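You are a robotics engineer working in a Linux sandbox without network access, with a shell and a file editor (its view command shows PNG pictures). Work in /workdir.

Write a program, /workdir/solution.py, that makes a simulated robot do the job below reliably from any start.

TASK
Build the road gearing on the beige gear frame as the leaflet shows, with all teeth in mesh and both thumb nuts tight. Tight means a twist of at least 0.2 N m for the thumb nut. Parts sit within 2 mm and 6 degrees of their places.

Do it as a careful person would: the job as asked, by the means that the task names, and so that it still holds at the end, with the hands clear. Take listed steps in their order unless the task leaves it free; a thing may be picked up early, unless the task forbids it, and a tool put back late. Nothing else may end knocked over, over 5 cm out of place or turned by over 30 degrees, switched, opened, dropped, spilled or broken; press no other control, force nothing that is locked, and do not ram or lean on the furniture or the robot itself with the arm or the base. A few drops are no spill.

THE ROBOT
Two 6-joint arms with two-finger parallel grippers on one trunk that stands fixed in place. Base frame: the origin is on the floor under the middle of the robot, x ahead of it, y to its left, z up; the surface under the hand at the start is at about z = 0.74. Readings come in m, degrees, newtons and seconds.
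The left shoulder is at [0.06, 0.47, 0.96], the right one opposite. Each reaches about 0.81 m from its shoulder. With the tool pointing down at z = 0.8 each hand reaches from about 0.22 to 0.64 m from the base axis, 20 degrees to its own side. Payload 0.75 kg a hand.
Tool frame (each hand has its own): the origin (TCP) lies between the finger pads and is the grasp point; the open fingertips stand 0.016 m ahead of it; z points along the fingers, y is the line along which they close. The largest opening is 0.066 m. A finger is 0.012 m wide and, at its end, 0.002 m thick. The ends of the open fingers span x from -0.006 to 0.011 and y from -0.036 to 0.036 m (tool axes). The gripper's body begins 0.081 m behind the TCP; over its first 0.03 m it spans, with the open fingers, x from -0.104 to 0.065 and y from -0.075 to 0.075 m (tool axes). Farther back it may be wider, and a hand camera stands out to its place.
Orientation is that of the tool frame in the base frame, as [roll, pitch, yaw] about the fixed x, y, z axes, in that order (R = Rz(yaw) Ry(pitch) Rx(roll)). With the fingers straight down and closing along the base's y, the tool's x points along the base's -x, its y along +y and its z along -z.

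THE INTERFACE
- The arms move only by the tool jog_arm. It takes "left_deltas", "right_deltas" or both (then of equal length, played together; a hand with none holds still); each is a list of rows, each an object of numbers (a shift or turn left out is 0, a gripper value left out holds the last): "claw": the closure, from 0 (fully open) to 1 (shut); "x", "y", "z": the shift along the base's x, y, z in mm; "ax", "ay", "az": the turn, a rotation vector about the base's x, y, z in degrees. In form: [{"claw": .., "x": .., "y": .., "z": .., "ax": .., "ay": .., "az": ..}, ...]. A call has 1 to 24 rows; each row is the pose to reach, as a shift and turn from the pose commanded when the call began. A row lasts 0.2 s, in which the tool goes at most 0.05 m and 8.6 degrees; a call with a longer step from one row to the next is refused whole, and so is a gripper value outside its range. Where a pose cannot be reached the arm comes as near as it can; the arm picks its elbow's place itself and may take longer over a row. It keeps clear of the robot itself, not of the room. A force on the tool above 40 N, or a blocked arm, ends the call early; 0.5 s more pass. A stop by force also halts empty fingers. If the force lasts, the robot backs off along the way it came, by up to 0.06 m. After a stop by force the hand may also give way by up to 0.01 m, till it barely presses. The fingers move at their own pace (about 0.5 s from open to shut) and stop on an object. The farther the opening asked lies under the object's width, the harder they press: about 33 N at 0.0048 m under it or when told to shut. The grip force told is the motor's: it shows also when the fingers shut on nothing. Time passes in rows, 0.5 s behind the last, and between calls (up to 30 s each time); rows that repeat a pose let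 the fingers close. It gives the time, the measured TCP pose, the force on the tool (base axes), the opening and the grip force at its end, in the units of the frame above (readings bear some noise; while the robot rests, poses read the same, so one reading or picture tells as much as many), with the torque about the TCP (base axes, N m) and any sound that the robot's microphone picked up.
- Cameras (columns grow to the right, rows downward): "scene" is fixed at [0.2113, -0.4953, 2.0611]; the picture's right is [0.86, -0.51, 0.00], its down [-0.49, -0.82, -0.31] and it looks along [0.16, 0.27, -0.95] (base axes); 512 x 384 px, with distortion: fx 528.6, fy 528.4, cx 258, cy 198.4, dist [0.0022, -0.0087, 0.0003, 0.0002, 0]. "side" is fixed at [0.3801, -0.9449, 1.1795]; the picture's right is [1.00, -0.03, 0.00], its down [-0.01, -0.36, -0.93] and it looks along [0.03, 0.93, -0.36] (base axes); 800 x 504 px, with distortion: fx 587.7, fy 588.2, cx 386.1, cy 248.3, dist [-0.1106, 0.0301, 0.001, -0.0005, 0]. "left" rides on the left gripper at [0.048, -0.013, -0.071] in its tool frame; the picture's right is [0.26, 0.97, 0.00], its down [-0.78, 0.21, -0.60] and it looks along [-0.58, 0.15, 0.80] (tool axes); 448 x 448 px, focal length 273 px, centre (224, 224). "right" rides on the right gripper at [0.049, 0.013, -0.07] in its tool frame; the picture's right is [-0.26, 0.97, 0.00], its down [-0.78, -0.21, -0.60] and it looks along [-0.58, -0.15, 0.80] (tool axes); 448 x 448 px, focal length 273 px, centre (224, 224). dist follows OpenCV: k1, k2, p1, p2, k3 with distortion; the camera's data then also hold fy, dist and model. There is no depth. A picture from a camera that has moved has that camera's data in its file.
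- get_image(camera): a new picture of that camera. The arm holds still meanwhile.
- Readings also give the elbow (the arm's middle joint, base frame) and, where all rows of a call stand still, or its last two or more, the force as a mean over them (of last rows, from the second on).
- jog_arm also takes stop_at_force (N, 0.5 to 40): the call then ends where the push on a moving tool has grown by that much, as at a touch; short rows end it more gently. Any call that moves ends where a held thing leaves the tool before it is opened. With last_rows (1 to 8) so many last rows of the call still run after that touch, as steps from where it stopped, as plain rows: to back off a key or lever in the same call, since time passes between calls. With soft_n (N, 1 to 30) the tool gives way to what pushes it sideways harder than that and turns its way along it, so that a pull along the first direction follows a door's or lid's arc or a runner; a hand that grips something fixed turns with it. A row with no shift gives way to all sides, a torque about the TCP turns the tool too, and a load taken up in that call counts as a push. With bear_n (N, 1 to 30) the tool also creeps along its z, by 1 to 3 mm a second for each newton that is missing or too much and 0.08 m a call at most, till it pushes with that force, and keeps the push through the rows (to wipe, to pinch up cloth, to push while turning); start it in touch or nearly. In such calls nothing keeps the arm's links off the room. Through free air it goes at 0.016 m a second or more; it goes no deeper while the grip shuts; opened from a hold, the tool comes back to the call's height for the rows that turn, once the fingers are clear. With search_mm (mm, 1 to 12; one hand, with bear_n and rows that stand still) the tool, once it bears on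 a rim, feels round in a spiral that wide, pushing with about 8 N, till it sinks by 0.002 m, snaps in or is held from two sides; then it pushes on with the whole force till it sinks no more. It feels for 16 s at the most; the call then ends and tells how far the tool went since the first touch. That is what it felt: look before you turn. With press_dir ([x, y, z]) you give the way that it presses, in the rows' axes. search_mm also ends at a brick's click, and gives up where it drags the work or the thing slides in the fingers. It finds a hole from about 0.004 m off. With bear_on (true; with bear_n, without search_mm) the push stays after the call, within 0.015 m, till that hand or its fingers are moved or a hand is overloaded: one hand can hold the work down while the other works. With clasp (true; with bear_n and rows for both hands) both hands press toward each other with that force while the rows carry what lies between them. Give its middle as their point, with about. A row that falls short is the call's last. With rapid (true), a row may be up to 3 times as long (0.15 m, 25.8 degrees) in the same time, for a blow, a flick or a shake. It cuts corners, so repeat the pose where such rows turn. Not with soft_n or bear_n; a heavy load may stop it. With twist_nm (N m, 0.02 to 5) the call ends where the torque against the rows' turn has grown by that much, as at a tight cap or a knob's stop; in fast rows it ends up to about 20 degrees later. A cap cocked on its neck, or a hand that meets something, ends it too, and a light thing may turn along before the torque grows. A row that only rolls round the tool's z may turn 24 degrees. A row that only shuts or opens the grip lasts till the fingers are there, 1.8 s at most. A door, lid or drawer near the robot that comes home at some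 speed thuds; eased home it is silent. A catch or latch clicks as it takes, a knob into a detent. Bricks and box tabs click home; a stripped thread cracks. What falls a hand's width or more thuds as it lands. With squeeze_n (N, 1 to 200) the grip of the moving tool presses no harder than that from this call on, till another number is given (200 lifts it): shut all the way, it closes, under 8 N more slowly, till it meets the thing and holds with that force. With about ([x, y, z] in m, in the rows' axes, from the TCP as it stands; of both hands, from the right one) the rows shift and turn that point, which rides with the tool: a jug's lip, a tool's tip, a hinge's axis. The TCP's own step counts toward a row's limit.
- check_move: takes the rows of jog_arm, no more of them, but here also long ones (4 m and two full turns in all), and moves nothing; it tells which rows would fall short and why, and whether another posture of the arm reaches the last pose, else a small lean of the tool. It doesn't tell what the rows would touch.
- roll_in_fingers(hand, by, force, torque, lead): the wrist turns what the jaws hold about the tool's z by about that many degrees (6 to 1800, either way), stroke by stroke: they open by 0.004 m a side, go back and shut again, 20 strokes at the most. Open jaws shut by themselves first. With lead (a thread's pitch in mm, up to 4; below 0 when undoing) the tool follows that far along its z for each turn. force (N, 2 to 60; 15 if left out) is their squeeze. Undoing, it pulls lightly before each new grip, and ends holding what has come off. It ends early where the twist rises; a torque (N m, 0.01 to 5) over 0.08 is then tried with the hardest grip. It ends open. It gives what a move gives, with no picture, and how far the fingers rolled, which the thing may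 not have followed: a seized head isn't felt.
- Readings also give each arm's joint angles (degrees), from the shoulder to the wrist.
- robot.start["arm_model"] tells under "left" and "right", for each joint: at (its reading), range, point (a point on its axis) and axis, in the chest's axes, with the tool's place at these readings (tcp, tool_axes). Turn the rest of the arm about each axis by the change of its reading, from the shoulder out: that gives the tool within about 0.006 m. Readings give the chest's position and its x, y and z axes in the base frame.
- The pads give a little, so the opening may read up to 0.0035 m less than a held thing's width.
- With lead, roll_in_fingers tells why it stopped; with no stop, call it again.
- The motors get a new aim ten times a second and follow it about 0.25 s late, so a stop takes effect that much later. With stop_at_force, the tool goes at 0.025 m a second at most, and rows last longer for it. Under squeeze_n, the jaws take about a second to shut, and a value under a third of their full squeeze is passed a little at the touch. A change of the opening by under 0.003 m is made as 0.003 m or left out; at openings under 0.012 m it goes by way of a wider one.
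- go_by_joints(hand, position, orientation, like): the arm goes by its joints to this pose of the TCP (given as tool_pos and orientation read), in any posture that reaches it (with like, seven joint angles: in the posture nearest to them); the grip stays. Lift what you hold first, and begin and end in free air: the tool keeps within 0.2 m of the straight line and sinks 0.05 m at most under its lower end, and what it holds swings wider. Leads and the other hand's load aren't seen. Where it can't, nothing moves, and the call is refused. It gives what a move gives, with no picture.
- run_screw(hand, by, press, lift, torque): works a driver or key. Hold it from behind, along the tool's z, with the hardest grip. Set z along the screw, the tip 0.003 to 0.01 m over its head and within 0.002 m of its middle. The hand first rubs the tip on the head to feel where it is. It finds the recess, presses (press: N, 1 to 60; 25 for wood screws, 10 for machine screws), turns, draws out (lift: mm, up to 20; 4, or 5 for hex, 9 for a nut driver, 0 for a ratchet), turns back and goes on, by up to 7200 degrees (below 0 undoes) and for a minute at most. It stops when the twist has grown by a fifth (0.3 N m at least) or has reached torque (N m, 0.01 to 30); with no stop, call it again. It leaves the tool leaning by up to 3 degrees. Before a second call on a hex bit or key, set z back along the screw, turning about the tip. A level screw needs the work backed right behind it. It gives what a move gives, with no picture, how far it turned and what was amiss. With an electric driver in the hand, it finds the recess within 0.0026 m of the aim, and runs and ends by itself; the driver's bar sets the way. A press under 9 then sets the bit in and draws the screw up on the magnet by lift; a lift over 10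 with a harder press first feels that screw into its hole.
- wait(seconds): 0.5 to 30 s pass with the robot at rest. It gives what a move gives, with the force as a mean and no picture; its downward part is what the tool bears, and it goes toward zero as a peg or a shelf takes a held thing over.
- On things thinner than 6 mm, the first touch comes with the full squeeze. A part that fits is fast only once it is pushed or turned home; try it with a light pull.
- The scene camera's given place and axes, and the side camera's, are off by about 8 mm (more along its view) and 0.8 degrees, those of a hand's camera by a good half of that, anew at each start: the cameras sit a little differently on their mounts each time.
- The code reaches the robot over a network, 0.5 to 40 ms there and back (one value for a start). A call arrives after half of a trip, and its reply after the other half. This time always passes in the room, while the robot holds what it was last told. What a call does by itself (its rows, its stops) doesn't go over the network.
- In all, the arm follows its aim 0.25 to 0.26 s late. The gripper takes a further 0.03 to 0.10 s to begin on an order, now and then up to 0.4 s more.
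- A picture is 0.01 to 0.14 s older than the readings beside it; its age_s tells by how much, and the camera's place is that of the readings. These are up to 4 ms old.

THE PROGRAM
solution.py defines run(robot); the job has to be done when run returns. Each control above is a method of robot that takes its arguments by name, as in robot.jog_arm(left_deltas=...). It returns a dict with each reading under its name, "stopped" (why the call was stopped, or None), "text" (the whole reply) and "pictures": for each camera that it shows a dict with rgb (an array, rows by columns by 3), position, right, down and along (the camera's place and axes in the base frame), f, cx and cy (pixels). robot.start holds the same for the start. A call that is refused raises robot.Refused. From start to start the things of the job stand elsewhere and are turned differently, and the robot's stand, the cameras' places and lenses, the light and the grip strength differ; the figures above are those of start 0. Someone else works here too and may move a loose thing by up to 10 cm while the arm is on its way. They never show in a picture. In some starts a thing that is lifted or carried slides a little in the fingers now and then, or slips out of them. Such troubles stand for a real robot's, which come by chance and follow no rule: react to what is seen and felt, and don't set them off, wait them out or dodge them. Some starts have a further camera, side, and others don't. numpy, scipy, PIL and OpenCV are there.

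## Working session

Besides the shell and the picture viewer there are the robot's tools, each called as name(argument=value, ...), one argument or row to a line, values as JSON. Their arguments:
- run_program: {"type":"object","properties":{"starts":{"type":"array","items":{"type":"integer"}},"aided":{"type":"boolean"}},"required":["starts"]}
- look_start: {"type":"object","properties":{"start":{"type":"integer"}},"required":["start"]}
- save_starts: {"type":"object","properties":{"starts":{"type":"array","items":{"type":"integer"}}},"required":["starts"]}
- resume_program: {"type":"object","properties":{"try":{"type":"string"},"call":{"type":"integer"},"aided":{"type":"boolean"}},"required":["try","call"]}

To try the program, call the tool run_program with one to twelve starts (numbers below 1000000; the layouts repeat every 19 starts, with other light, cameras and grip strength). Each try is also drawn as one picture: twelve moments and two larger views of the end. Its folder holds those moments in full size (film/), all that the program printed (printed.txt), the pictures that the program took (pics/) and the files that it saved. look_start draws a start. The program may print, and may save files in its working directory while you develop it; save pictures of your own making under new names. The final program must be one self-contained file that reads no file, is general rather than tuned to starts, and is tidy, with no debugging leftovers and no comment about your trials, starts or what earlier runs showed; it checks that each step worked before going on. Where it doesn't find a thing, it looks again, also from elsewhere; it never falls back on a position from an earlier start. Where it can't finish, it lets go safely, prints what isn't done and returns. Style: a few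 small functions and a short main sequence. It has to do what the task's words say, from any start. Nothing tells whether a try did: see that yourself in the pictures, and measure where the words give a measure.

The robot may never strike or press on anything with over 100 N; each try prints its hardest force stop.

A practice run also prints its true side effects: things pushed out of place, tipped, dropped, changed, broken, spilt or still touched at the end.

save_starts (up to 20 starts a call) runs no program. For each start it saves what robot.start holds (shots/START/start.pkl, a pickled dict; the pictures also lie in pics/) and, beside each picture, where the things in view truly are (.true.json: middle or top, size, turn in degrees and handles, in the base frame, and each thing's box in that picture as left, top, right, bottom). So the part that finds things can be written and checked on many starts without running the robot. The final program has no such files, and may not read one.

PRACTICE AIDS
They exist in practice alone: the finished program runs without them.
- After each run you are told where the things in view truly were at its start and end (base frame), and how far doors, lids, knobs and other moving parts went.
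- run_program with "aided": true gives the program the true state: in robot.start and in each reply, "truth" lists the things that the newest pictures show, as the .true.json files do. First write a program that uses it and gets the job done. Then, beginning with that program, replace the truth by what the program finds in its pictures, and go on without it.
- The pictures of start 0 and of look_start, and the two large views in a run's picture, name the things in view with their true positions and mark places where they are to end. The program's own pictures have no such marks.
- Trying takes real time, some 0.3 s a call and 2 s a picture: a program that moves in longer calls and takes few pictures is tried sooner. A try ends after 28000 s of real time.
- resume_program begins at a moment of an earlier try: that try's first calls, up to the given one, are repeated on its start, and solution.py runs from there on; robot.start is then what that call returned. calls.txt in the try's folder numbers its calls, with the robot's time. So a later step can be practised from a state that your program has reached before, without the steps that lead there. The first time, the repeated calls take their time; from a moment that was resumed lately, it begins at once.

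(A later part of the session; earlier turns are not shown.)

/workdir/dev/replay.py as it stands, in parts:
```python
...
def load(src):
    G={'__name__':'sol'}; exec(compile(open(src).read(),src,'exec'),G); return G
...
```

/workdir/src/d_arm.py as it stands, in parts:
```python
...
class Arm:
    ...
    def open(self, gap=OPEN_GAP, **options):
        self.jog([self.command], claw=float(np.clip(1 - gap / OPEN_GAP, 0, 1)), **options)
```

```bash
cd /workdir && cat src/i_grips.py src/j_handling.py src/k_fitting.py src/l_nuts.py src/m_steps.py
```

```text
# ---------------------------------------------------------------- choosing a grip

# The width that the fingers close on, and how far above the part's underside the fingertips end.
GRIPS = {"crank pinion": (20.8, 18), "idler gear": (20.8, 18), "double gear": (18.5, 26.5), "shaft spacer": (21.9, 3.5),
         "final wheel": (25.6, 11.5), "bridge bar": (21.9, -4), "thumb nut": (26.5, 3.5)}
TILTS = np.array([0, 8, 16, 22, 27, 32, 36, 40]) * DEG
SWINGS = np.arange(-90, 91, 15) * DEG
# The arm and tilt to carry a part with, where on it to grip, and the hand's azimuth at both ends.
Plan = namedtuple("Plan", "effort arm tilt along taking putting")


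def holding(thing, place, azimuth, tilt):
    """The tool's pose that grips the part above this point of its underside."""
    pad = 3.8 + 6 * np.sin(tilt)
    height = GRIPS[thing.name][1] + (8.7 - pad) * np.sin(tilt)
    return leaning(place + height * UP, azimuth, tilt) @ pose((-pad, 0, -16))


def effort(arm, tool, gap, obstacles, rise):
    """How awkward it is to bring the hand straight down to this pose; infinite if it cannot be done."""
    low = arm.joints(tool)
    high = None if low is None else arm.joints(shifted(tool, rise * UP), low)
    if high is None:
        return np.inf
    cost = sum(3 * np.exp(-arm.margin(q) / (4 * DEG)) + 3 * np.exp((15 * DEG - q[2]) / (12 * DEG)) for q in (low, high))
    for points, spare in ((finger_points(gap), 0), (HAND_POINTS, 6)):
        points = carry(tool, points)
        cost += sum(4 * np.exp((spare - clearance(points, [obstacle])) / 2.5) for obstacle in obstacles)
    return cost + 0.1 * (low[3] ** 2 + low[5] ** 2)


def easiest(arm, thing, place, tilt, azimuths, spare, rise, obstacles):
    """The least effort with which the arm can hold the part at this place, and the azimuth for it."""
    gap = GRIPS[thing.name][0] + spare
    return min((effort(arm, holding(thing, place, azimuth, tilt), gap, obstacles, rise), azimuth) for azimuth in azimuths)


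def plan_carry(bench, thing, goal, rise):
    """The easiest way to take a lying part to this pose; for a round part the pose's turn is free."""
    obstacles, plans = bench.obstacles([thing]), []
    if thing is bench.bar:
        holds = [(along, side) for along in (-36, -24, -12, 0, 12, 24, 36) for side in (-np.pi / 2, np.pi / 2)]
    else:
        holds = [(0, None)]
    for arm, tilt, (along, side) in product(bench.arms, TILTS, holds):
        ends = []
        for end, spare, height in ((thing.pose, 18, 65), (goal, 11, rise)):
            place = carry(end, np.array([0, along, 0]))
            azimuths = bearing(arm, place) + SWINGS if side is None else [yaw_of(end) + side]
            ends.append(easiest(arm, thing, place, tilt, azimuths, spare, height, obstacles))
            if ends[-1][0] == np.inf:
                break
        else:
            cost = ends[0][0] + ends[1][0] + (along / 25) ** 2 + 2 * (tilt - 15 * DEG) ** 2
            plans.append(Plan(cost, arm, tilt, along, ends[0][1], ends[1][1]))
    return min(plans, key=lambda plan: plan.effort, default=Plan(np.inf, *[None] * 5))


def free_spot(bench, thing):
    """A pose on bare table that both arms reach."""
    obstacles, hull = bench.obstacles([thing, "table", "stand"]), hull_points(thing.shape)[::2] * (1, 1, 0)
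    spots = [upright((x, y, TABLE)) for x in range(300, 460, 15) for y in range(-150, 160, 15)]
    return max(spots, key=lambda spot: min(clearance(carry(spot, hull), obstacles), 45)
               - 0.15 * norm(spot[:2, 3] - (350, 0)))


# ---------------------------------------------------------------- picking up and letting go

def inspect(bench, arm, thing):
    """Looks at a lying part from near by, from another side if need be."""
    for distance, swing in ((170, 0), (220, 30), (260, -30)):
        if go_to_view(bench, arm, thing.pose[:3, 3] + 10 * UP, distance, swing, 10, 22) and bench.look(arm, thing)[0]:
            return
    raise Trouble(f"the {thing.name} is not where the scene camera showed it")


def grasp(arm, thing, **options):
    """Shuts the fingers on a part, which comes to lie midway between them."""
    arm.open(0, **options)
    if abs(arm.gap + 1 - GRIPS[thing.name][0]) > 2.5:
        raise Trouble(f"the fingers did not get hold of the {thing.name}")
    thing.hand_to(arm, six((1.2, 1.2, 0.5), 1.5))
    arm.held, thing.state = thing, "held"


def pick(bench, thing, plan):
    """Takes a lying part up."""
    def grip(rise):
        place = carry(thing.pose, np.array([0, plan.along, 0])) + rise * UP
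        across = wrap(yaw_of(thing.pose) + np.pi / 2 - plan.taking, np.pi) if thing is bench.bar else 0
        return holding(thing, place, plan.taking + across, plan.tilt)
    arm = plan.arm
    travel(bench, arm, arm.reach(grip(65)))
    arm.open(GRIPS[thing.name][0] + 18)
    for rise in (30, 0):
        if not bench.look(arm, thing)[0]:
            raise Trouble(f"the {thing.name} is no longer where it was")
        arm.move(grip(rise), 10)
    if not bench.look(arm, thing)[0]:
        raise Trouble(f"the {thing.name} is no longer where it was")
    if norm(difference(grip(0), arm.pose)[:3]) > 2:
        arm.move(grip(0))
    grasp(arm, thing)
    bench.look(arm, thing)
    arm.move(shifted(arm.pose, 45 * UP), 12)


def check_held(bench, arm, slide, *others):
    """Measures anew how the part sits in the fingers, in which it may have slid, and fits these others too."""
    thing, view = arm.held, View(arm)
    if abs(arm.gap + 1 - GRIPS[thing.name][0]) > 2.5:
        raise Trouble(f"the {thing.name} has left the fingers")
    for wider in (1, 4):
        bench.belief.loosen(thing.own, wider * six(slide, 2 * slide))
        if track(view, thing, bench.known()):
            return [track(view, other, bench.known()) for other in others]
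    raise Trouble(f"the {thing.name} is not to be seen in the fingers")


def lower(arm, goal, push=13):
    """Takes the held part down until it stays this far behind the hand's aim; goal gives the pose for a height."""
    aim = height(arm.held)
    while height(arm.held) - aim < push - 2:
        aim = max(min(aim, height(arm.held)) - 5, height(arm.held) - push)
        arm.move(goal(aim), 4)


def height(thing):
    return thing.pose[2, 3] - TABLE


def let_go(arm, holder, state):
    """Stops pushing, opens the fingers a little and leaves the part to its new holder."""
    thing = arm.held
    arm.move(arm.pose)
    thing.hand_to(holder, six((0.5, 0.5, 0.7), (1.5, 1.5, 2)))
    arm.held, thing.state = None, state
    arm.open(GRIPS[thing.name][0] + 11)


def turn_for(arm, azimuth):
    """The held part's turn at which the hand has this azimuth."""
    return yaw_of(arm.held.pose) + wrap(azimuth - yaw_of(arm.pose) - np.pi)


def put_down(bench, arm, spot, yaw):
    """Sets the held part on the table."""
    def goal(z):
        return upright(spot[:3, 3] + z * UP, yaw) @ inv(arm.held.local)
    travel(bench, arm, arm.reach(goal(45)))
    check_held(bench, arm, 1.5)
    arm.move(goal(6), 10)
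    lower(arm, goal, 7)
    let_go(arm, None, "lying")
    arm.move(shifted(arm.pose, 55 * UP), 12)


# ---------------------------------------------------------------- putting parts on the frame

# Where along the row of shafts a part goes, how high it comes to rest, the height of the tip that
# it has to pass, and the gear that it meshes with: its name, its teeth, the part's, their top.
Seat = namedtuple("Seat", "name y z tip mate", defaults=[None])
BAR_SEAT, NUT_SEAT, THREAD_TOP = 67.0, 75.0, 81.0
SEATS = (Seat("crank pinion", SHAFTS[0], SEAT, TIPS[0]),
         Seat("idler gear", SHAFTS[1], SEAT, TIPS[1], ("crank pinion", 14, 20, SEAT + 9.6)),
         Seat("double gear", SHAFTS[2], SEAT, TIPS[2], ("idler gear", 20, 28, SEAT + 9.6)),
         Seat("shaft spacer", SHAFTS[3], SEAT, TIPS[3]),
         Seat("final wheel", SHAFTS[3], SEAT + 14, TIPS[3], ("double gear", 12, 34, SEAT + 24.5)),
         Seat("bridge bar", 0.0, BAR_SEAT, STUD_TOP),
         Seat("thumb nut", SHAFTS[0], THREAD_TOP, STUD_TOP),
         Seat("thumb nut", SHAFTS[3], THREAD_TOP, STUD_TOP))


def over(bench, seat, z, yaw=0.0):
    """The upright pose at this height on a seat's axis."""
    return upright(carry(bench.frame.pose, np.array([0, seat.y, z])), yaw)


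def fitting_turn(bench, seat, yaw):
    """The turn nearest to this one at which the part fits: its holes over the pins, its teeth between its mate's."""
    row = yaw_of(bench.frame.pose)
    if seat.name == "bridge bar":
        return row
    if not seat.mate:
        return yaw
    name, theirs, ours, _ = seat.mate
    mate = bench.named(name, "fitted")[0]
    return yaw + wrap(theirs * (row - np.pi / 2 - yaw_of(mate.pose)) + ours * (row + np.pi / 2 - yaw) - np.pi) / ours


def put_on(bench, arm, seat, yaw):
    """Slides the held part down to its seat. Where it catches it is lifted and tried a little differently."""
    thing, aside, twist = arm.held, np.zeros(3), 0.0
    guides = [bench.frame] + (bench.named(seat.mate[0], "fitted") if seat.mate else [])

    def goal(z):
        return shifted(over(bench, seat, z, fitting_turn(bench, seat, yaw) + twist), aside) @ inv(thing.local)
    travel(bench, arm, arm.reach(goal(seat.tip + 30)))
    check_held(bench, arm, 1.5, *guides)
    for attempt in range(1, 13):
        if height(thing) > seat.tip - 4:
            arm.move(goal(seat.tip + 10), 10)
            check_held(bench, arm, 0.5, *guides)
            for _ in range(3):
                arm.settle(goal(seat.tip + 3))
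                check_held(bench, arm, 0.3, *guides)
                if norm(difference(goal(0), arm.pose)[:2]) < 1.1:
                    break
        else:
            arm.move(goal(height(thing) + 3), 4)
        lower(arm, goal)
        check_held(bench, arm, 0.7, bench.frame)
        if height(thing) < seat.z + 2:
            return
        if seat.mate and abs(height(thing) - seat.mate[3]) < 2.5:
            twist += (-1) ** attempt * attempt / seat.mate[2]
        else:
            aside = min(attempt, 4) * 0.4 * heading(2.4 * attempt)
    raise Trouble(f"the {thing.name} does not go down to its seat")


def leave_on(bench, arm, seat):
    """Lets go of a part on its seat, draws the hand up and checks that the part sits there."""
    thing = arm.held
    let_go(arm, bench.frame, "fitted")
    arm.move(shifted(arm.pose, max(STUD_TOP + 15 - seat.z - GRIPS[seat.name][1], 30) * UP), 10)
    bench.look(arm, bench.frame, thing)


# ---------------------------------------------------------------- the thumb nuts

def plan_strokes(bench, arm, nut, seat):
    """The tilt that leaves the hand the widest swing about the stud, and the azimuths that bound the swing."""
    obstacles, best = bench.obstacles([nut]), (-np.inf,)
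    place = over(bench, seat, NUT_SEAT)[:3, 3]
    azimuths = bearing(arm, place) + np.arange(-75, 76, 7.5) * DEG
    for tilt in TILTS:
        easy = [effort(arm, holding(nut, place, azimuth, tilt), GRIPS[nut.name][0] + 11, obstacles, 12) < 3 for azimuth in azimuths]
        for first, last in np.ndindex(len(easy), len(easy)):
            if first < last and all(easy[first:last + 1]):
                best = max(best, (azimuths[last] - azimuths[first] - tilt, tilt, azimuths[last], azimuths[first]))
    if len(best) == 1:
        raise Trouble("the hand has no room to turn the thumb nut")
    return best[1:]


def swing(arm, nut, place, tilt, start, end, pace, **options):
    """Turns the hand about the upright line through this place, from one azimuth to another."""
    path = [arm.q]
    for azimuth in np.linspace(start, end, int(abs(end - start) / (10 * DEG)) + 2)[1:]:
        path.append(arm.reach(holding(nut, place, azimuth, tilt), path[-1]))
    arm.follow(path[1:], pace, **options)


# ---------------------------------------------------------------- the steps

def locate(bench, name):
    """The lying parts of this name, as the scene camera shows them with the arms out of its way."""
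    for _ in range(3):
        for arm in bench.arms:
            park(bench, arm)
        bench.survey()
        if bench.named(name, "lying"):
            return bench.named(name, "lying")
    raise Trouble(f"the {name} is nowhere to be seen")


def take(bench, thing, plan):
    if not plan.arm.calibrated:
        calibrate(bench, plan.arm)
    inspect(bench, plan.arm, thing)
    pick(bench, thing, plan)


def fetch(bench, seat):
    """Picks up the part for a seat, first moving it to a free spot if that makes it easier; gives the plan."""
    for may_relay in (True, False):
        things = locate(bench, seat.name)
        goal = over(bench, seat, seat.z, yaw_of(bench.frame.pose))
        plan, thing = min(((plan_carry(bench, thing, goal, seat.tip + 30 - seat.z), thing) for thing in things),
                          key=lambda pair: pair[0].effort)
        if may_relay and plan.effort > 7:
            spot = free_spot(bench, thing)
            relay = plan_carry(bench, thing, spot, 55)
            if relay.effort < plan.effort - 3:
                take(bench, thing, relay)
                put_down(bench, relay.arm, spot, turn_for(relay.arm, relay.putting))
                continue
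        if plan.effort == np.inf:
            raise Trouble(f"no arm can take the {seat.name} to its place")
        take(bench, thing, plan)
        return plan


def back_off(bench, arm):
    """After a trouble: sets down what the hand still holds and lifts the hand clear."""
    thing = arm.held
    if thing and abs(arm.gap + 1 - GRIPS[thing.name][0]) < 2.5:
        arm.move(shifted(arm.pose, max(STUD_TOP + 15 - height(thing), 0) * UP), 6)
        spot = free_spot(bench, thing)
        put_down(bench, arm, spot, yaw_of(thing.pose))
        return
    if thing:
        thing.hand_to(None, six(1, 1))
        arm.held, thing.state = None, "unseen"
    if arm.gap < 30:
        arm.open(arm.gap + 10)
    if arm.pose[2, 3] < TABLE + 130:
        arm.move(shifted(arm.pose, 50 * UP), 10)


def persist(bench, action, *details):
    """Tries a step several times, backing off after each trouble."""
    for _ in range(5):
        try:
            return action(bench, *details)
        except Trouble as trouble:
            print("Trying again:", trouble)
            for arm in bench.arms:
                back_off(bench, arm)
    raise Trouble("it failed five times")
```

```bash
cd /workdir && cat src/e_scene.py src/f_sight.py && cat dev/build.sh dev/common.py dev/rec.py dev/x8.py dev/x9.py
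```

```text
# ---------------------------------------------------------------- the scene camera

GRID_X, GRID_Y = np.meshgrid(np.arange(180, 900, 2.0), np.arange(-640, 640, 2.0), indexing="ij")
# Brightness, warmth and greenness against the table's: the least and the most of each.
COLOURS = {
    "table": ((-9, -9, -0.06), (9, 0.09, 0.06)),
    "beige": ((0.1, 0.3, 0.01), (9, 0.65, 0.13)),
    "copper": ((-9, 0.45, -0.12), (9, 9, 0.08)),
    "brass": ((-9, 0.28, 0.05), (9, 9, 9)),
    "silver": ((-0.25, 0.1, -0.06), (9, 0.33, 0.06)),
    "black": ((-9, 0.1, -0.06), (-0.2, 0.33, 0.06)),
    "red": ((-9, 0.5, -9), (9, 9, -0.16)),
}
# Colour, height of what shows it, half sizes, and the turns to try, in degrees.
LOOKS = {
    "frame": ("beige", PLATE, (54, 124), range(-12, 13)),
    "bridge bar": ("red", 26, (11, 92), range(-90, 90, 2)),
    "final wheel": ("black", 10, (43,), (0,)),
    "double gear": ("silver", 10, (35,), (0,)),
    "idler gear": ("brass", 12, (26,), (0,)),
    "crank pinion": ("copper", 16, (19,), (0,)),
    "shaft spacer": ("silver", 12, (11,), (0,)),
    "thumb nut": ("brass", 12, (14,), (0,)),
}


def top_view(picture, height):
    """The colour masks of a fixed camera's picture, as seen from above at a height over the table."""
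    points = np.stack([GRID_X, GRID_Y, np.full_like(GRID_X, TABLE + height)], -1) / 1000 - picture["position"]
    x, y = (points @ picture[axis] / (points @ picture["along"]) for axis in ("right", "down"))
    k1, k2 = picture.get("dist", (0, 0))[:2]
    stretch = picture["f"] * (1 + k1 * (x * x + y * y) + k2 * (x * x + y * y) ** 2)
    columns, rows = (np.float32(value * stretch + picture[key] - 0.5) for value, key in ((x, "cx"), (y, "cy")))
    rgb = cv2.remap(np.float32(picture["rgb"]), columns, rows, cv2.INTER_LINEAR, borderValue=(np.nan,) * 3)
    red, green, blue = np.moveaxis(np.log(rgb + 8), -1, 0)
    tone = np.stack([(red + green + blue) / 3, red - blue, green - (red + blue) / 2], -1)
    tone -= np.nanmedian(tone[(abs(GRID_X - 430) < 150) & (abs(GRID_Y - 100) < 300)], axis=0)
    return {name: np.float32(((tone > low) & (tone < high)).all(-1)) for name, (low, high) in COLOURS.items()}


def footprint(x, y, sizes, yaw):
    """How far points lie outside a disc (one size) or a turned rectangle (two)."""
    if len(sizes) == 1:
        return np.hypot(x, y) - sizes[0]
    cos, sin = np.cos(yaw), np.sin(yaw)
    return np.maximum(abs(x * cos + y * sin) - sizes[0], abs(y * cos - x * sin) - sizes[1])


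def best_patch(masks, colour, sizes, turns, bonus):
    """Score, place and turn of the patch of this colour and size that stands out best on the table."""
    reach = 2 * round(norm(sizes) / 2) + 16
    x, y = np.mgrid[-reach:reach + 1:2, -reach:reach + 1:2]
    best = (-9, None, None)
    for yaw in np.multiply(turns, DEG):
        outside = footprint(x, y, sizes, yaw)
        inside, around = (np.float32(zone / zone.sum()) for zone in (outside < 0, (outside > 2) & (outside < 12)))
        score = cv2.filter2D(masks[colour], -1, inside - around) + bonus
        score += 0.5 * (cv2.filter2D(masks["table"], -1, around) - 1)
        if score.max() > best[0]:
            peak = score > score.max() - 0.01
            peak &= np.hypot(GRID_X - GRID_X.flat[score.argmax()], GRID_Y - GRID_Y.flat[score.argmax()]) < 8
            best = (score.max(), np.array([GRID_X[peak].mean(), GRID_Y[peak].mean()]), yaw)
    return best


def leaflet_foot(table, frame):
    """Middle and turn of the leaflet's lower edge, the straight end of the bare table behind the frame."""
    covered = cv2.morphologyEx(np.uint8((table == 0) & (GRID_X > frame[0] + 58)), cv2.MORPH_OPEN, np.ones((17, 17)))
    x, y = GRID_X[covered.argmax(0), 0], GRID_Y[0]
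    near = (x > frame[0] + 62) & (abs(y - frame[1]) < 400)
    best = (60, frame + (60, 0), 0.0)
    for yaw in np.arange(-35, 36) * DEG:
        across = x * np.cos(yaw) + y * np.sin(yaw)
        for on_line in (abs(across - across[near, None]) < 4)[::5] & near:
            if on_line.sum() > best[0]:
                best = (on_line.sum(), np.array([np.median(x[on_line]), np.median(y[on_line])]), yaw)
    return best[1:]


# ---------------------------------------------------------------- the hand cameras

class View:
    """A hand camera's picture, made ready for fitting edges to it."""

    def __init__(self, arm):
        picture = arm.robot.get_image(camera=arm.side)["pictures"][arm.side]
        self.arm, self.focal = arm, picture["f"]
        self.centre = np.array([picture["cx"], picture["cy"]]) - 0.5
        self.image = cv2.GaussianBlur(np.float32(picture["rgb"]), (0, 0), 0.6)
        self.size = np.array(self.image.shape[1::-1])
        bright = 16 * np.sqrt(self.image + 8)
        gx, gy = cv2.Sobel(bright, -1, 1, 0, scale=1 / 8), cv2.Sobel(bright, -1, 0, 1, scale=1 / 8)
        xx, xy, yy = (cv2.GaussianBlur(part.sum(2), (0, 0), 0.8) for part in (gx * gx, gx * gy, gy * gy))
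        self.edginess = [np.float32(np.maximum(((xx - yy) * np.cos(2 * angle) + 2 * xy * np.sin(2 * angle))
                                               / (xx + yy + 30), 0) ** 2) for angle in np.arange(12) * np.pi / 12]
        self.widened = {}

    def pixels(self, points):
        return points[..., :2] / np.maximum(points[..., 2:], 3) * self.focal + self.centre

    def project(self, seen, edges):
        """Pixels of the edges, and their normals there, for one pose or many in the camera's axes."""
        turn = np.swapaxes(seen[..., :3, :3], -1, -2)
        points = edges[:, :3] @ turn + seen[..., None, :3, 3]
        at = self.pixels(points)
        along = self.pixels(points + 0.1 * edges[:, 3:] @ turn) - at
        return at, along[..., ::-1] * [-1, 1] / (norm(along, axis=-1, keepdims=True) + 1e-9)

    def clear(self, with_fingers):
        """Marks the pixels that can be used: all but the rim and, if asked, what the fingers hide."""
        mask = np.zeros(self.image.shape[:2], np.uint8)
        for side in (1, -1) if with_fingers else ():
            corners = self.pixels(carry(inv(self.arm.lens.local), finger_corners(self.arm.gap, side)))
            cv2.fillConvexPoly(mask, cv2.convexHull(np.int32(corners)), 1)
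        mask[[0, -1]] = mask[:, [0, -1]] = 1
        self.usable = cv2.dilate(mask, np.ones((7, 7))) == 0

    def cells(self, at):
        column, row = np.moveaxis(np.int32(np.clip(at + 0.5, 0, self.size - 1)), -1, 0)
        return row, column

    def agreement(self, seen, edges, width):
        """For each pose, how well edges of the right direction lie within this many pixels."""
        if width not in self.widened:
            disc = cv2.getStructuringElement(cv2.MORPH_ELLIPSE, (2 * (width // 2) + 1,) * 2)
            self.widened[width] = np.array([cv2.GaussianBlur(cv2.dilate(layer, disc), (0, 0), width / 2)
                                            for layer in self.edginess])
        at, normals = self.project(seen, edges)
        layers = np.int32(np.round(np.arctan2(normals[..., 1], normals[..., 0]) * 12 / np.pi)) % 12
        cells = self.cells(at)
        return ((self.widened[width][(layers, *cells)] - 0.25) * self.usable[cells]).mean(-1)

    def offsets(self, at, normals, reach):
        """How far along each normal the picture's likeliest edge lies, and how clear it is."""
        shifts = np.arange(-reach - 1.5, reach + 1.6, 0.5)
        profile = 0
        for aside in (-1, 0, 1):
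            grid = np.float32((at + aside * normals[:, ::-1] * [-1, 1])[:, None] + shifts[:, None] * normals[:, None])
            profile += cv2.remap(self.image, grid, None, cv2.INTER_LINEAR, borderMode=cv2.BORDER_REPLICATE) / 3
        slope = norm(profile[:, 2:] - profile[:, :-2], axis=2)
        before, here, after, shifts = slope[:, :-2], slope[:, 1:-1], slope[:, 2:], shifts[2:-2]
        merit = np.sqrt(here) * np.exp(-(shifts / reach) ** 2) * (here >= before) * (here > after)
        best = (np.arange(len(at)), merit.argmax(1))
        fine = (before - after)[best] / ((before + after - 2 * here)[best] - 1e-6) / 4
        return shifts[best[1]] + np.clip(fine, -0.5, 0.5), np.clip((here[best] - 3) / 8, 0, 1) * (merit[best] > 0)

    def slopes(self, seen, edges):
        """How each edge moves along its normal with a small step of the thing."""
        at, normals = self.project(seen, edges)
        return np.stack([((self.pixels(carry(seen @ step(nudge), edges[:, :3])) - at) * normals).sum(1) / 1e-4
                         for nudge in 1e-4 * np.eye(6)], 1)


def open_edges(view, thing, seen, others):
    """The edges of a thing at this pose that neither it nor another thing hides from the camera."""
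    eye = inv(seen)[:3, 3]
    edges = thing.shape.edges(eye)
    edges = edges[carry(seen, edges[:, :3])[:, 2] > 15]
    for shape, into in others:
        points = carry(into, edges[:, :3])
        rays = carry(into, eye) - points
        edges = edges[~np.any([solid.hides(points, rays) for solid in shape.solids], axis=0)]
    return edges


def search(view, start, edges, spread):
    """The poses, within the spread of the expected one, whose edges agree best with the picture."""
    random = np.random.default_rng(0)
    edges = edges[random.permutation(len(edges))[:250]]
    inside = view.usable[view.cells(view.project(start, edges)[0])]
    slopes = view.slopes(start, edges[inside] if inside.sum() > 10 else edges)
    stiffness, precision = slopes.T @ slopes / len(slopes), inv(spread)
    steps, width = np.zeros((1, 6)), 2 * spread
    for pixels in (8, 4, 2):
        cells = np.sqrt(np.linalg.det(np.eye(6) + width @ stiffness / pixels ** 2))
        count = int(np.clip(60 * cells, 300, 4000))
        steps = np.vstack([steps, steps[random.integers(len(steps), size=count)]
                           + random.multivariate_normal(np.zeros(6), width, count, method="cholesky")])
        poses = np.tile(np.eye(4), (len(steps), 1, 1))
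        poses[:, :3, :3], poses[:, :3, 3] = Rotation.from_rotvec(steps[:, 3:]).as_matrix(), steps[:, :3]
        merit = view.agreement(start @ poses, edges, pixels) - 0.002 * (steps @ precision * steps).sum(1)
        steps = steps[np.argsort(-merit)[:12]]
        width = inv(precision + stiffness / (0.7 * pixels) ** 2)
    return [start @ step(six) for six in steps[:3]]


def refine(view, thing, seen, start, spread, others):
    """Slides a pose onto the picture's edges; gives its merit, the pose and the fit's cost terms."""
    for reach in (4, 3, 2, 2, 1.5):
        edges = open_edges(view, thing, seen, others)
        edges = edges[view.usable[view.cells(view.project(seen, edges)[0])]]
        if len(edges) < 15:
            return 0, seen, None, None
        offsets, clear = view.offsets(*view.project(seen, edges), reach)
        weights = clear / (1 + (offsets / (0.35 * reach)) ** 2) * min(1, 50 / len(edges)) / 0.4 ** 2
        slopes = view.slopes(seen, edges)
        weight, pull = slopes.T * weights @ slopes, slopes.T @ (weights * offsets)
        fitted, precision = seen, inv(spread)
        seen = seen @ step(np.linalg.solve(weight + precision, pull - precision @ as_six(inv(start) @ seen)))
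    return np.mean(clear * np.exp(-(offsets / 0.8) ** 2)), fitted, weight, pull


def track(view, thing, things, least=0.42):
    """Finds a thing in the view, where it is expected, and takes the fit into the belief."""
    belief, lens = thing.belief, view.arm.lens

    def seen():
        return inv(lens.pose) @ thing.pose
    slots = np.union1d(lens.slots, thing.slots)
    slope, start = belief.slope(seen, slots), seen()
    spread = slope @ belief.spread @ slope.T + np.diag(six(0.02, 0.005) ** 2)
    others = [(other.shape, inv(other.pose) @ thing.pose) for other in things]
    view.clear(thing is not view.arm.fingers)
    edges = open_edges(view, thing, start, others)
    if view.usable[view.cells(view.project(start, edges)[0])].sum() < 15:
        return False
    guesses = search(view, start, edges, spread)
    fit = max((refine(view, thing, guess, start, spread, others) for guess in guesses), key=lambda fit: fit[0])
    if thing.shape.period and spread[5, 5] > (3 * DEG) ** 2:
        turned = fit[1] @ np.array([upright(0, yaw) for yaw in np.linspace(-0.5, 0.5, 150) * thing.shape.period])
        guesses = turned[np.argsort(-view.agreement(turned, edges, 1))[:12:3]]
        fit = max([fit] + [refine(view, thing, guess, start, spread, others) for guess in guesses], key=lambda fit: fit[0])
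    if fit[0] >= least:
        belief.update(seen, slots, *fit[1:])
    return fit[0] >= least


#!/bin/bash
# usage: build.sh [extra files]  -> solution.py with the recorder
cd /workdir; cat src/[a-y]_*.py "$@" dev/rec.py > solution.py; python -m py_compile solution.py


np.set_printoptions(precision=1, suppress=True, linewidth=200)
def truth(arm, thing):
    p = thing.pose[:3, 3]
    c = [t for t in arm.reply.get('truth') or [] if t['name'] == thing.name]
    if not c: return ''
    t = min(c, key=lambda t: norm(1000 * np.array(t['centre']) - p))
    return 'T %d,%d,%d y%d t%d' % (*(1000 * np.array(t['centre'][:2])).round(), round(1000 * t['foot_top_z'][0]) - 740, t['yaw'], t['tilt'])
def say(tag, arm, thing, ref):
    d = difference(thing.pose, ref) / six(1, 1); r = arm.reply
    print(f'{tag:6s}', '%.1f,%.1f,%.1f r%.1f,%.1f' % tuple(d[:5]), 'F%.0f,%.0f,%.0f' % tuple(r[arm.side + '_contact_force']), 'M%.2f' % r[arm.side + '_torque'][2], 'g%.1f' % arm.gap, truth(arm, thing),
          *[l for l in r['text'].split('\n') if not l.startswith(('left', 'right', 'chest', 'clock'))])
def restore(robot, run=None, call=None):
    import pickle, io
    class U(pickle.Unpickler):
        def persistent_load(s, k): return robot if k == 'robot' else globals()[k]
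    f = io.BytesIO(pickle.load(open(f'/workdir/runs/{run}/states.pkl', 'rb'))[call]) if run else open('/workdir/dev/state.pkl', 'rb')
    Recorder.bench = U(f).load(); return Recorder.bench
def azimuth_of(arm): return yaw_of(arm.pose) + np.pi


# ================= development only
import pickle, traceback, time, io, zlib
class Recorder:
    bench = None
    def __init__(s, robot): s._r, s.start, s.Refused, s.log, s.states = robot, robot.start, robot.Refused, [], {}
    def keep(s):
        class P(pickle.Pickler):
            def persistent_id(_, o):
                if o is s: return 'robot'
                if isinstance(o, type) and o.__module__ == __name__: return o.__name__
        if Recorder.bench is not None:
            f = io.BytesIO(); P(f).dump(Recorder.bench); s.states[len(s.log)] = f.getvalue()
    def __getattr__(s, name):
        def call(**kw):
            if name == 'get_image' and kw['camera'] == 'scene' or name == 'jog_arm' and 'claw' in (kw.get('left_deltas') or kw.get('right_deltas'))[0] and len(s.log) > max(s.states, default=0) + 8: s.keep()
            try: r = getattr(s._r, name)(**kw)
            except s.Refused as e:
                s.log.append((name, kw, ('refused', str(e)))); raise
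            c = {k: v for k, v in r.items() if k != 'pictures'}
            c['pictures'] = {k: dict(p, rgb=cv2.imencode('.png', p['rgb'])[1]) for k, p in (r.get('pictures') or {}).items()}
            s.log.append((name, kw, c)); return r
        return call
_run, _init = run, Bench.__init__
def _init2(s, robot): _init(s, robot); Recorder.bench = s
Bench.__init__ = _init2
def run(robot):
    if type(robot).__name__ == 'Fake': return _run(robot)
    rec = Recorder(robot)
    try: _run(rec)
    except Exception: print(traceback.format_exc()[-900:])
    pickle.dump((robot.start, rec.log), open('log.pkl', 'wb')); pickle.dump(rec.states, open('states.pkl', 'wb'))
def azimuth_of(arm): return yaw_of(arm.pose) + np.pi
def run(robot):
    bench = Bench(robot)
    for seat in SEATS[5:7]:
        plan = persist(bench, fetch, seat)
        arm = plan.arm; thing = arm.held; print(seat.name, arm.side, '%.1f' % plan.effort, plan.along, np.degrees([plan.tilt, plan.taking, plan.putting]))
        put_on(bench, arm, seat, turn_for(arm, plan.putting)); say('seated', arm, thing, over(bench, seat, seat.z))
        if seat.name != 'thumb nut': leave_on(bench, arm, seat); say('left', arm, thing, over(bench, seat, seat.z))
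    nut = thing
    let_go(arm, bench.frame, 'fitted'); arm.move(shifted(arm.pose, 25 * UP))
    tilt, start, end = plan_strokes(bench, arm, nut, seat); print(np.degrees([tilt, start, end]))
    place = lambda dz=0: over(bench, seat, height(nut) + dz)[:3, 3]
    travel(bench, arm, arm.reach(holding(nut, place(25), start, tilt))); arm.move(holding(nut, place(), start, tilt), 10)
    hard = 0
    for stroke in range(40):
        arm.open(0)
        n = 1 if height(nut) > NUT_SEAT + 1.0 else 6
        for a, b in zip(np.linspace(start, end, n + 1), np.linspace(start, end, n + 1)[1:]):
            swing(arm, nut, place(-1), tilt, a, b, 30)
            M = arm.reply[arm.side + '_torque'][2]
            if M > 0.17 or b == end: say('s%d' % stroke, arm, nut, over(bench, seat, NUT_SEAT))
            hard += M > 0.3
            if hard >= 4: break
        arm.move(arm.pose); arm.open(37.5)
        if hard >= 4: break
        swing(arm, nut, place(), tilt, end, start, 40)
        bench.belief.loosen(nut.own, six((0.05, 0.05, 0.5), 0.1)); bench.look(arm, bench.frame, nut)
    arm.move(shifted(arm.pose, 40 * UP)); say('end', arm, nut, over(bench, seat, NUT_SEAT))
def run(robot):
    bench = restore(robot); arm = bench.arms[1]; seat = SEATS[6]; nut = bench.things[-1]
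    arm.read(robot.start); arm.command = arm.chain(arm.q + arm.lead(arm.q, 0))[0]; arm.held = None
    bench.bar.set(pose((0, 0, 67)), six(.3, .2), bench.frame); bench.bar.state = nut.state = 'fitted'; nut.set(pose((0, seat.y, 75)), six(.2, .2), bench.frame)
    arm.open(37.5); arm.sync(); print(bench.look(arm, bench.frame, nut))
    tilt, start, end = np.radians([40, 75, 7.5])
    place = lambda dz=0: over(bench, seat, NUT_SEAT + dz)[:3, 3]
    def tell(tag): say(tag + ' a%.0f' % (wrap(azimuth_of(arm)) / DEG), arm, nut, over(bench, seat, NUT_SEAT))
    def stroke(a, b, pace, **kw):
        try: swing(arm, nut, place(), tilt, a, b, pace, **kw)
        except Trouble: pass
    def regrip(a):
        arm.move(arm.pose); arm.open(37.5); arm.sync(); swing(arm, nut, place(), tilt, wrap(azimuth_of(arm)), a, 40); arm.open(0)
    regrip(start); stroke(start, start - 30 * DEG, 20); tell('free')
    for tw in (0.1, 0.15, 0.2, 0.25, 0.3, 0.35, 0.45):
        regrip(60 * DEG); stroke(60 * DEG, 25 * DEG, 8, twist_nm=tw); tell('tw%.2f' % tw)
    regrip(30 * DEG)
    for i in range(8):
        stroke((30 + 1.5 * i) * DEG, (31.5 + 1.5 * i) * DEG, 8); tell('undo')
```

```bash
cd /workdir && cat dev/replay.py dev/sv.py dev/ckpt.py dev/plot.py; ls runs shots; nproc; free -g
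```

```text
"""replay.py RUN [source]: runs the source on the recorded replies; keeps every fit for drawing."""
import sys,pickle,glob,os,time,io,contextlib
import numpy as np, cv2
np.set_printoptions(precision=2,suppress=True,linewidth=200)
class End(BaseException): pass
class Fake:
    replaying=True
    class Refused(Exception): pass
    def __init__(s,run):
        s.start,s.log=pickle.load(open(f'{run}/log.pkl','rb')); s.i=0
    def __getattr__(s,name):
        def call(**kw):
            if s.i>=len(s.log): raise End('end of log')
            n,k,r=s.log[s.i]
            if n!=name or (name=='jog_arm' and set(k)!=set(kw)) or (name=='get_image' and k!=kw): raise End(f'diverged at {s.i}: {n} {list(k)} vs {name} {list(kw)}')
            s.i+=1
            if isinstance(r,tuple): raise s.Refused(r[1])
            return dict(r,pictures={c:dict(p,rgb=cv2.imdecode(p['rgb'],1)) for c,p in r['pictures'].items()})
        return call
def find(run):
    return run if os.path.isdir(run) else sorted(glob.glob(f'/workdir/runs/{run}*'))[-1]
def load(src):
    G={'__name__':'sol'}; exec(compile(open(src).read(),src,'exec'),G); return G
def replay(run,src=None,hook=None,quiet=False):
    run=find(run); G=load(src or f'{run}/solution.py'); robot=Fake(run); views=[]
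    V=G['View']; init=V.__init__
    def init2(s,arm,*a,**k):
        init(s,arm,*a,**k); s.fits=[]; s.call=robot.i; views.append(s); s.rgb=cv2.imdecode(robot.log[robot.i-1][2]['pictures'][arm.side]['rgb'],1); s.gap=arm.gap; s.tool=arm.tool(); s.lens=arm.lens.local
        for v in views[:-1]: v.edginess=v.widened=v.usable=v.image=None
    V.__init__=init2
    tr=G['track']; rf=G['refine']; last=[]
    def rf2(*a,**k):
        r=rf(*a,**k); last.append(r); return r
    G['refine']=rf2
    def tr2(view,thing,things,*a,**k):
        inv=np.linalg.inv; lens=view.arm.lens; before=inv(lens.pose)@thing.pose; del last[:]
        others=[(o.shape,inv(o.pose)@thing.pose) for o in things]
        ok=tr(view,thing,things,*a,**k)
        f=max(last,key=lambda r:r[0]) if last else (0,before)
        e=G['open_edges'](view,thing,f[1],others); at=view.project(f[1],e)[0]; at=at[view.usable[view.cells(at)]]
        e0=G['open_edges'](view,thing,before,others)
        view.fits.append(dict(name=thing.name,ok=ok,merit=f[0],at=at,at0=view.project(before,e0)[0],seen=f[1],shift=G['as_six'](inv(before)@f[1]),held=thing.holder is not None,others=others,thing=thing,local=thing.local))
        return ok
    G['track']=tr2
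    if hook: hook(G,robot)
    with contextlib.redirect_stdout(io.StringIO()) if quiet else contextlib.nullcontext():
        try: G['run'](robot)
        except End as e: print('**',e)
    return G,robot,views
def draw(v,k,sc=1,crop=None,dots=True):
    im=cv2.resize(v.rgb,None,fx=sc,fy=sc,interpolation=cv2.INTER_CUBIC)
    for f in v.fits if dots else []:
        for p in f['at']: cv2.circle(im,tuple(((p+.5)*sc*16-8).astype(int).tolist()),12,(255,0,0) if f['ok'] else (255,0,255),-1,cv2.LINE_AA,4)
    im=im[::-1,::-1].copy()
    if crop: im=im[int(crop[1]*sc):int(crop[3]*sc),int(crop[0]*sc):int(crop[2]*sc)].copy()
    cv2.putText(im,f"{k} c{v.call} "+' '.join(f"{f['name'].split()[-1][:3]}{f['merit']:.2f}" for f in v.fits),(3,14),0,0.45,(0,255,0),1,cv2.LINE_AA)
    return im
def mont(L,n,out='/workdir/v/a.png'):
    L=list(L)
    while len(L)%n: L.append(np.zeros_like(L[0]))
    cv2.imwrite(out,np.vstack([np.hstack(L[i:i+n]) for i in range(0,len(L),n)])[...,::-1])
def table(views,idx=None):
    for k,v in enumerate(views):
        if idx is None or k in idx: print(k,'c%d'%v.call,v.arm.side[0],' | '.join(f"{f['name'].split()[-1][:4]}{'' if f['ok'] else ' FAIL'} {f['merit']:.2f} n{len(f['at'])} d{np.linalg.norm(f['shift'][:3]):.1f}/{np.degrees(np.linalg.norm(f['shift'][3:])):.1f}" for f in v.fits))
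def keep(views,run):
    pickle.dump([dict(rgb=v.rgb,call=v.call,side=v.arm.side,gap=v.gap,tool=v.tool,lens=v.lens,fits=[{k:x for k,x in f.items() if k not in('others','thing')} for f in v.fits]) for v in views],open(f'{find(run)}/views.pkl','wb'))
if __name__=='__main__':
    G,robot,views=replay(sys.argv[1],sys.argv[2] if len(sys.argv)>2 else None); table(views); keep(views,sys.argv[1])
"""sv.py RUN scale ncols [crop=x0,y0,x1,y1] [plain] idx...: draws kept views"""
import sys; sys.path.insert(0,'/workdir/dev')
from replay import *
import types
V=[types.SimpleNamespace(**v) for v in pickle.load(open(find(sys.argv[1])+'/views.pkl','rb'))]
idx=[];crop=None;dots=True
for s in sys.argv[4:]:
    if s.startswith('crop='): crop=list(map(int,s[5:].split(',')))
    elif s=='plain': dots=False
    elif '-' in s: a,b=s.split('-'); idx+=range(int(a),min(int(b)+1,len(V)))
    else: idx.append(int(s))
mont([draw(V[k],k,float(sys.argv[2]),crop,dots) for k in idx],int(sys.argv[3]))
"""ckpt.py RUN N: the program's state after call N -> dev/state.pkl"""
import sys; sys.path.insert(0,'/workdir/dev')
from replay import *
run=find(sys.argv[1]); N=int(sys.argv[2]); G=load(f'{run}/solution.py'); robot=Fake(run); robot.log=robot.log[:N]; got=[]
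init=G['Bench'].__init__
def init2(s,r): got.append(s); init(s,r)
G['Bench'].__init__=init2
with contextlib.redirect_stdout(io.StringIO()):
    try: G['run'](robot)
    except End as e: print(e,file=sys.stderr)
class P(pickle.Pickler):
    def persistent_id(s,o):
        if o is robot: return 'robot'
        if isinstance(o,type) and o.__module__=='sol': return o.__name__
P(open(sys.argv[3] if len(sys.argv)>3 else '/workdir/dev/state.pkl','wb')).dump(got[0])
print('kept after call',robot.i,[(t.name,t.state) for t in got[0].things])
import numpy as np, cv2
COL=[(200,0,0),(0,0,220),(0,150,0),(0,140,220),(160,0,160),(90,90,90)]
def panel(series,title='',w=1300,h=190,x=None,dots=True):
    im=np.full((h,w,3),255,np.uint8); allv=np.concatenate([np.asarray(s,float) for s in series]); lo,hi=np.nanmin(allv),np.nanmax(allv); hi+=1e-9
    st=10**np.floor(np.log10((hi-lo)/2)); st*=(1 if (hi-lo)/st<7 else 2 if (hi-lo)/st<14 else 5)
    Y=lambda v:h-8-(v-lo)/(hi-lo)*(h-16)
    for g in np.arange(np.ceil(lo/st)*st,hi,st):
        cv2.line(im,(40,int(Y(g))),(w,int(Y(g))),(220,220,220)); cv2.putText(im,'%g'%round(g,4),(0,int(Y(g))+4),0,.4,(0,0,0))
    for s,c in zip(series,COL):
        xs=np.arange(len(s)) if x is None else np.asarray(x); X=45+(xs-xs.min())/(np.ptp(xs)+1e-9)*(w-55)
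        P=np.int32(np.c_[X,Y(np.asarray(s,float))]*16)
        if x is None: cv2.polylines(im,[P],False,c,1,cv2.LINE_AA,4)
        if dots:
            for p in P: cv2.circle(im,tuple(p.tolist()),24,c,-1,cv2.LINE_AA,4)
    cv2.putText(im,title,(60,14),0,.5,(0,0,0)); return im
def save(panels,out='/workdir/v/a.png'): cv2.imwrite(out,np.vstack(panels))
runs:
002_start0
003_start4
004_start4
005_start4
006_start0
006_start1
006_start10
006_start11
006_start2
006_start3
006_start4
006_start5
006_start6
006_start7
006_start8
006_start9
007_start0
007_start9
008_start0
008_start9
009_start0
010_start0
011_start0
012_start0
013_start0
014_start0
014_start5
015_start0
015_start5
015_start7
016_start0
016_start3
016_start5
016_start7
017_start0
018_start0
019_start0
020_start0
021_start0
022_start0

shots:
0
1
10
11
12
13
14
15
16
17
18
2
3
4
5
6
7
8
9
2
               total        used        free      shared  buff/cache   available
Mem:               3           0           3           0           0           3
Swap:              0           0           0
```

View /workdir/start0/pics/000_side.png

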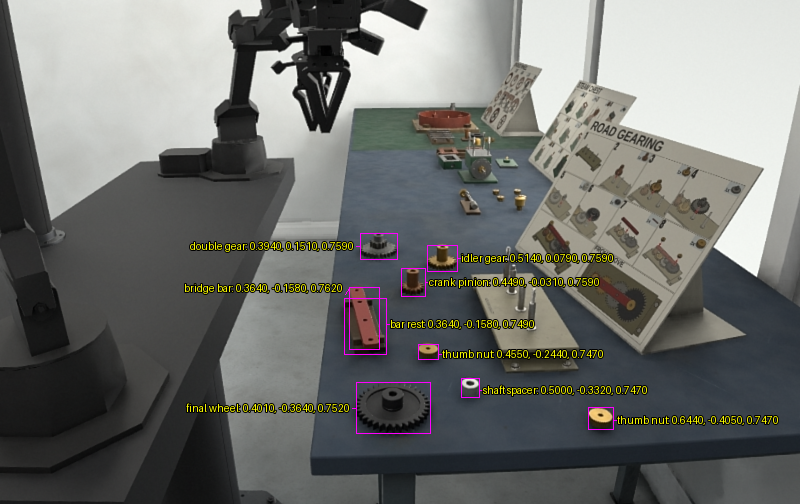

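```bash
cd /workdir && ls shots/3 shots/3/pics && python - <<'E'
import json
d=json.load(open('shots/3/pics/000_scene.true.json'))
for t in d['things']: print({k:v for k,v in t.items() if k!='box'})
E
cat dev/sc3.py
```

```text
shots/3:
pics
start.pkl

shots/3/pics:
000_left.json
000_left.png
000_left.true.json
000_right.json
000_right.png
000_right.true.json
000_scene.json
000_scene.png
000_scene.true.json
000_side.json
000_side.png
000_side.true.json
{'name': 'crank pinion', 'centre': [0.362, 0.307, 0.759], 'size': [0.04, 0.039, 0.038], 'yaw': 3.0, 'tilt': 0, 'foot_top_z': [0.74, 0.778]}
{'name': 'idler gear', 'centre': [0.526, 0.163, 0.759], 'size': [0.055, 0.055, 0.038], 'yaw': -2.0, 'tilt': 0, 'foot_top_z': [0.74, 0.778]}
{'name': 'double gear', 'centre': [0.466, 0.302, 0.759], 'size': [0.075, 0.075, 0.038], 'yaw': 166.0, 'tilt': 0, 'foot_top_z': [0.74, 0.778]}
{'name': 'shaft spacer', 'centre': [0.414, -0.228, 0.747], 'size': [0.022, 0.022, 0.014], 'yaw': -133.0, 'tilt': 0, 'foot_top_z': [0.74, 0.754]}
{'name': 'final wheel', 'centre': [0.514, -0.26, 0.752], 'size': [0.09, 0.09, 0.024], 'yaw': 3.0, 'tilt': 0, 'foot_top_z': [0.74, 0.764]}
{'name': 'bridge bar', 'centre': [0.284, -0.154, 0.762], 'size': [0.185, 0.022, 0.008], 'yaw': -97.0, 'tilt': 0, 'foot_top_z': [0.758, 0.766]}
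{'name': 'thumb nut', 'centre': [0.399, 0.198, 0.747], 'size': [0.027, 0.027, 0.013], 'yaw': -100.0, 'tilt': 0, 'foot_top_z': [0.74, 0.753]}
{'name': 'thumb nut', 'centre': [0.367, 0.108, 0.747], 'size': [0.027, 0.027, 0.013], 'yaw': -54.0, 'tilt': 0, 'foot_top_z': [0.74, 0.753]}
{'name': 'bar rest', 'centre': [0.284, -0.154, 0.749], 'size': [0.15, 0.045, 0.018], 'yaw': -97.0, 'tilt': 0, 'foot_top_z': [0.74, 0.758]}
{'name': 'valve spindle', 'centre': [0.527, 0.528, 0.765], 'size': [0.128, 0.015, 0.015], 'yaw': -90.0, 'tilt': 15, 'foot_top_z': [0.756, 0.774]}
{'name': 'leaflet', 'centre': [0.734, -0.06, 0.873], 'size': [0.42, 0.193, 0.265], 'yaw': -88.0, 'tilt': 0, 'foot_top_z': [0.74, 1.005]}
import pickle,json,time
exec(open('src/a_geometry.py').read()+open('src/b_shapes.py').read()+open('src/e_scene.py').read())
for s in range(12):
    _,L=pickle.load(open(f'runs/006_start{s}/log.pkl','rb'))
    c=L[-1]['r']['pictures']['scene']; t=time.time()
    tr=json.load(open(f'shots/{s}/pics/000_scene.true.json'))['things']
    bonus=np.zeros_like(GRID_X); out=[]
    for name in list(LOOKS)+['thumb nut']:
        col,h,sizes,turns=LOOKS[name]; m=top_view(c,h)
        sc,p,yaw=best_patch(m,col,sizes,turns,bonus)
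        bonus[footprint(GRID_X-p[0],GRID_Y-p[1],sizes,yaw)<4]=-9
        if name=='frame': out.append(f'F{p.round()} {yaw/DEG:.0f} {sc:.2f}'); F=p; bonus[GRID_Y>p[1]+500]=-9; continue
        e=min([p-np.array(x['centre'][:2])*1000 for x in tr if x['name']==name],key=norm)
        out.append(f'{name.split()[1][:3]} {sc:.2f} {e[0]:.0f},{e[1]:.0f}')
    sc,p,yaw=best_patch(m,col,sizes,turns,bonus)
    print(s,' | '.join(out),f'next {sc:.2f}',round(time.time()-t,1))
    lf=leaflet_foot(top_view(c,0)['table'],F); print('   leaflet',lf[0],round(lf[1]/DEG),[(x['centre'],x['yaw'],x['size']) for x in tr if x['name']=='leaflet'])
```

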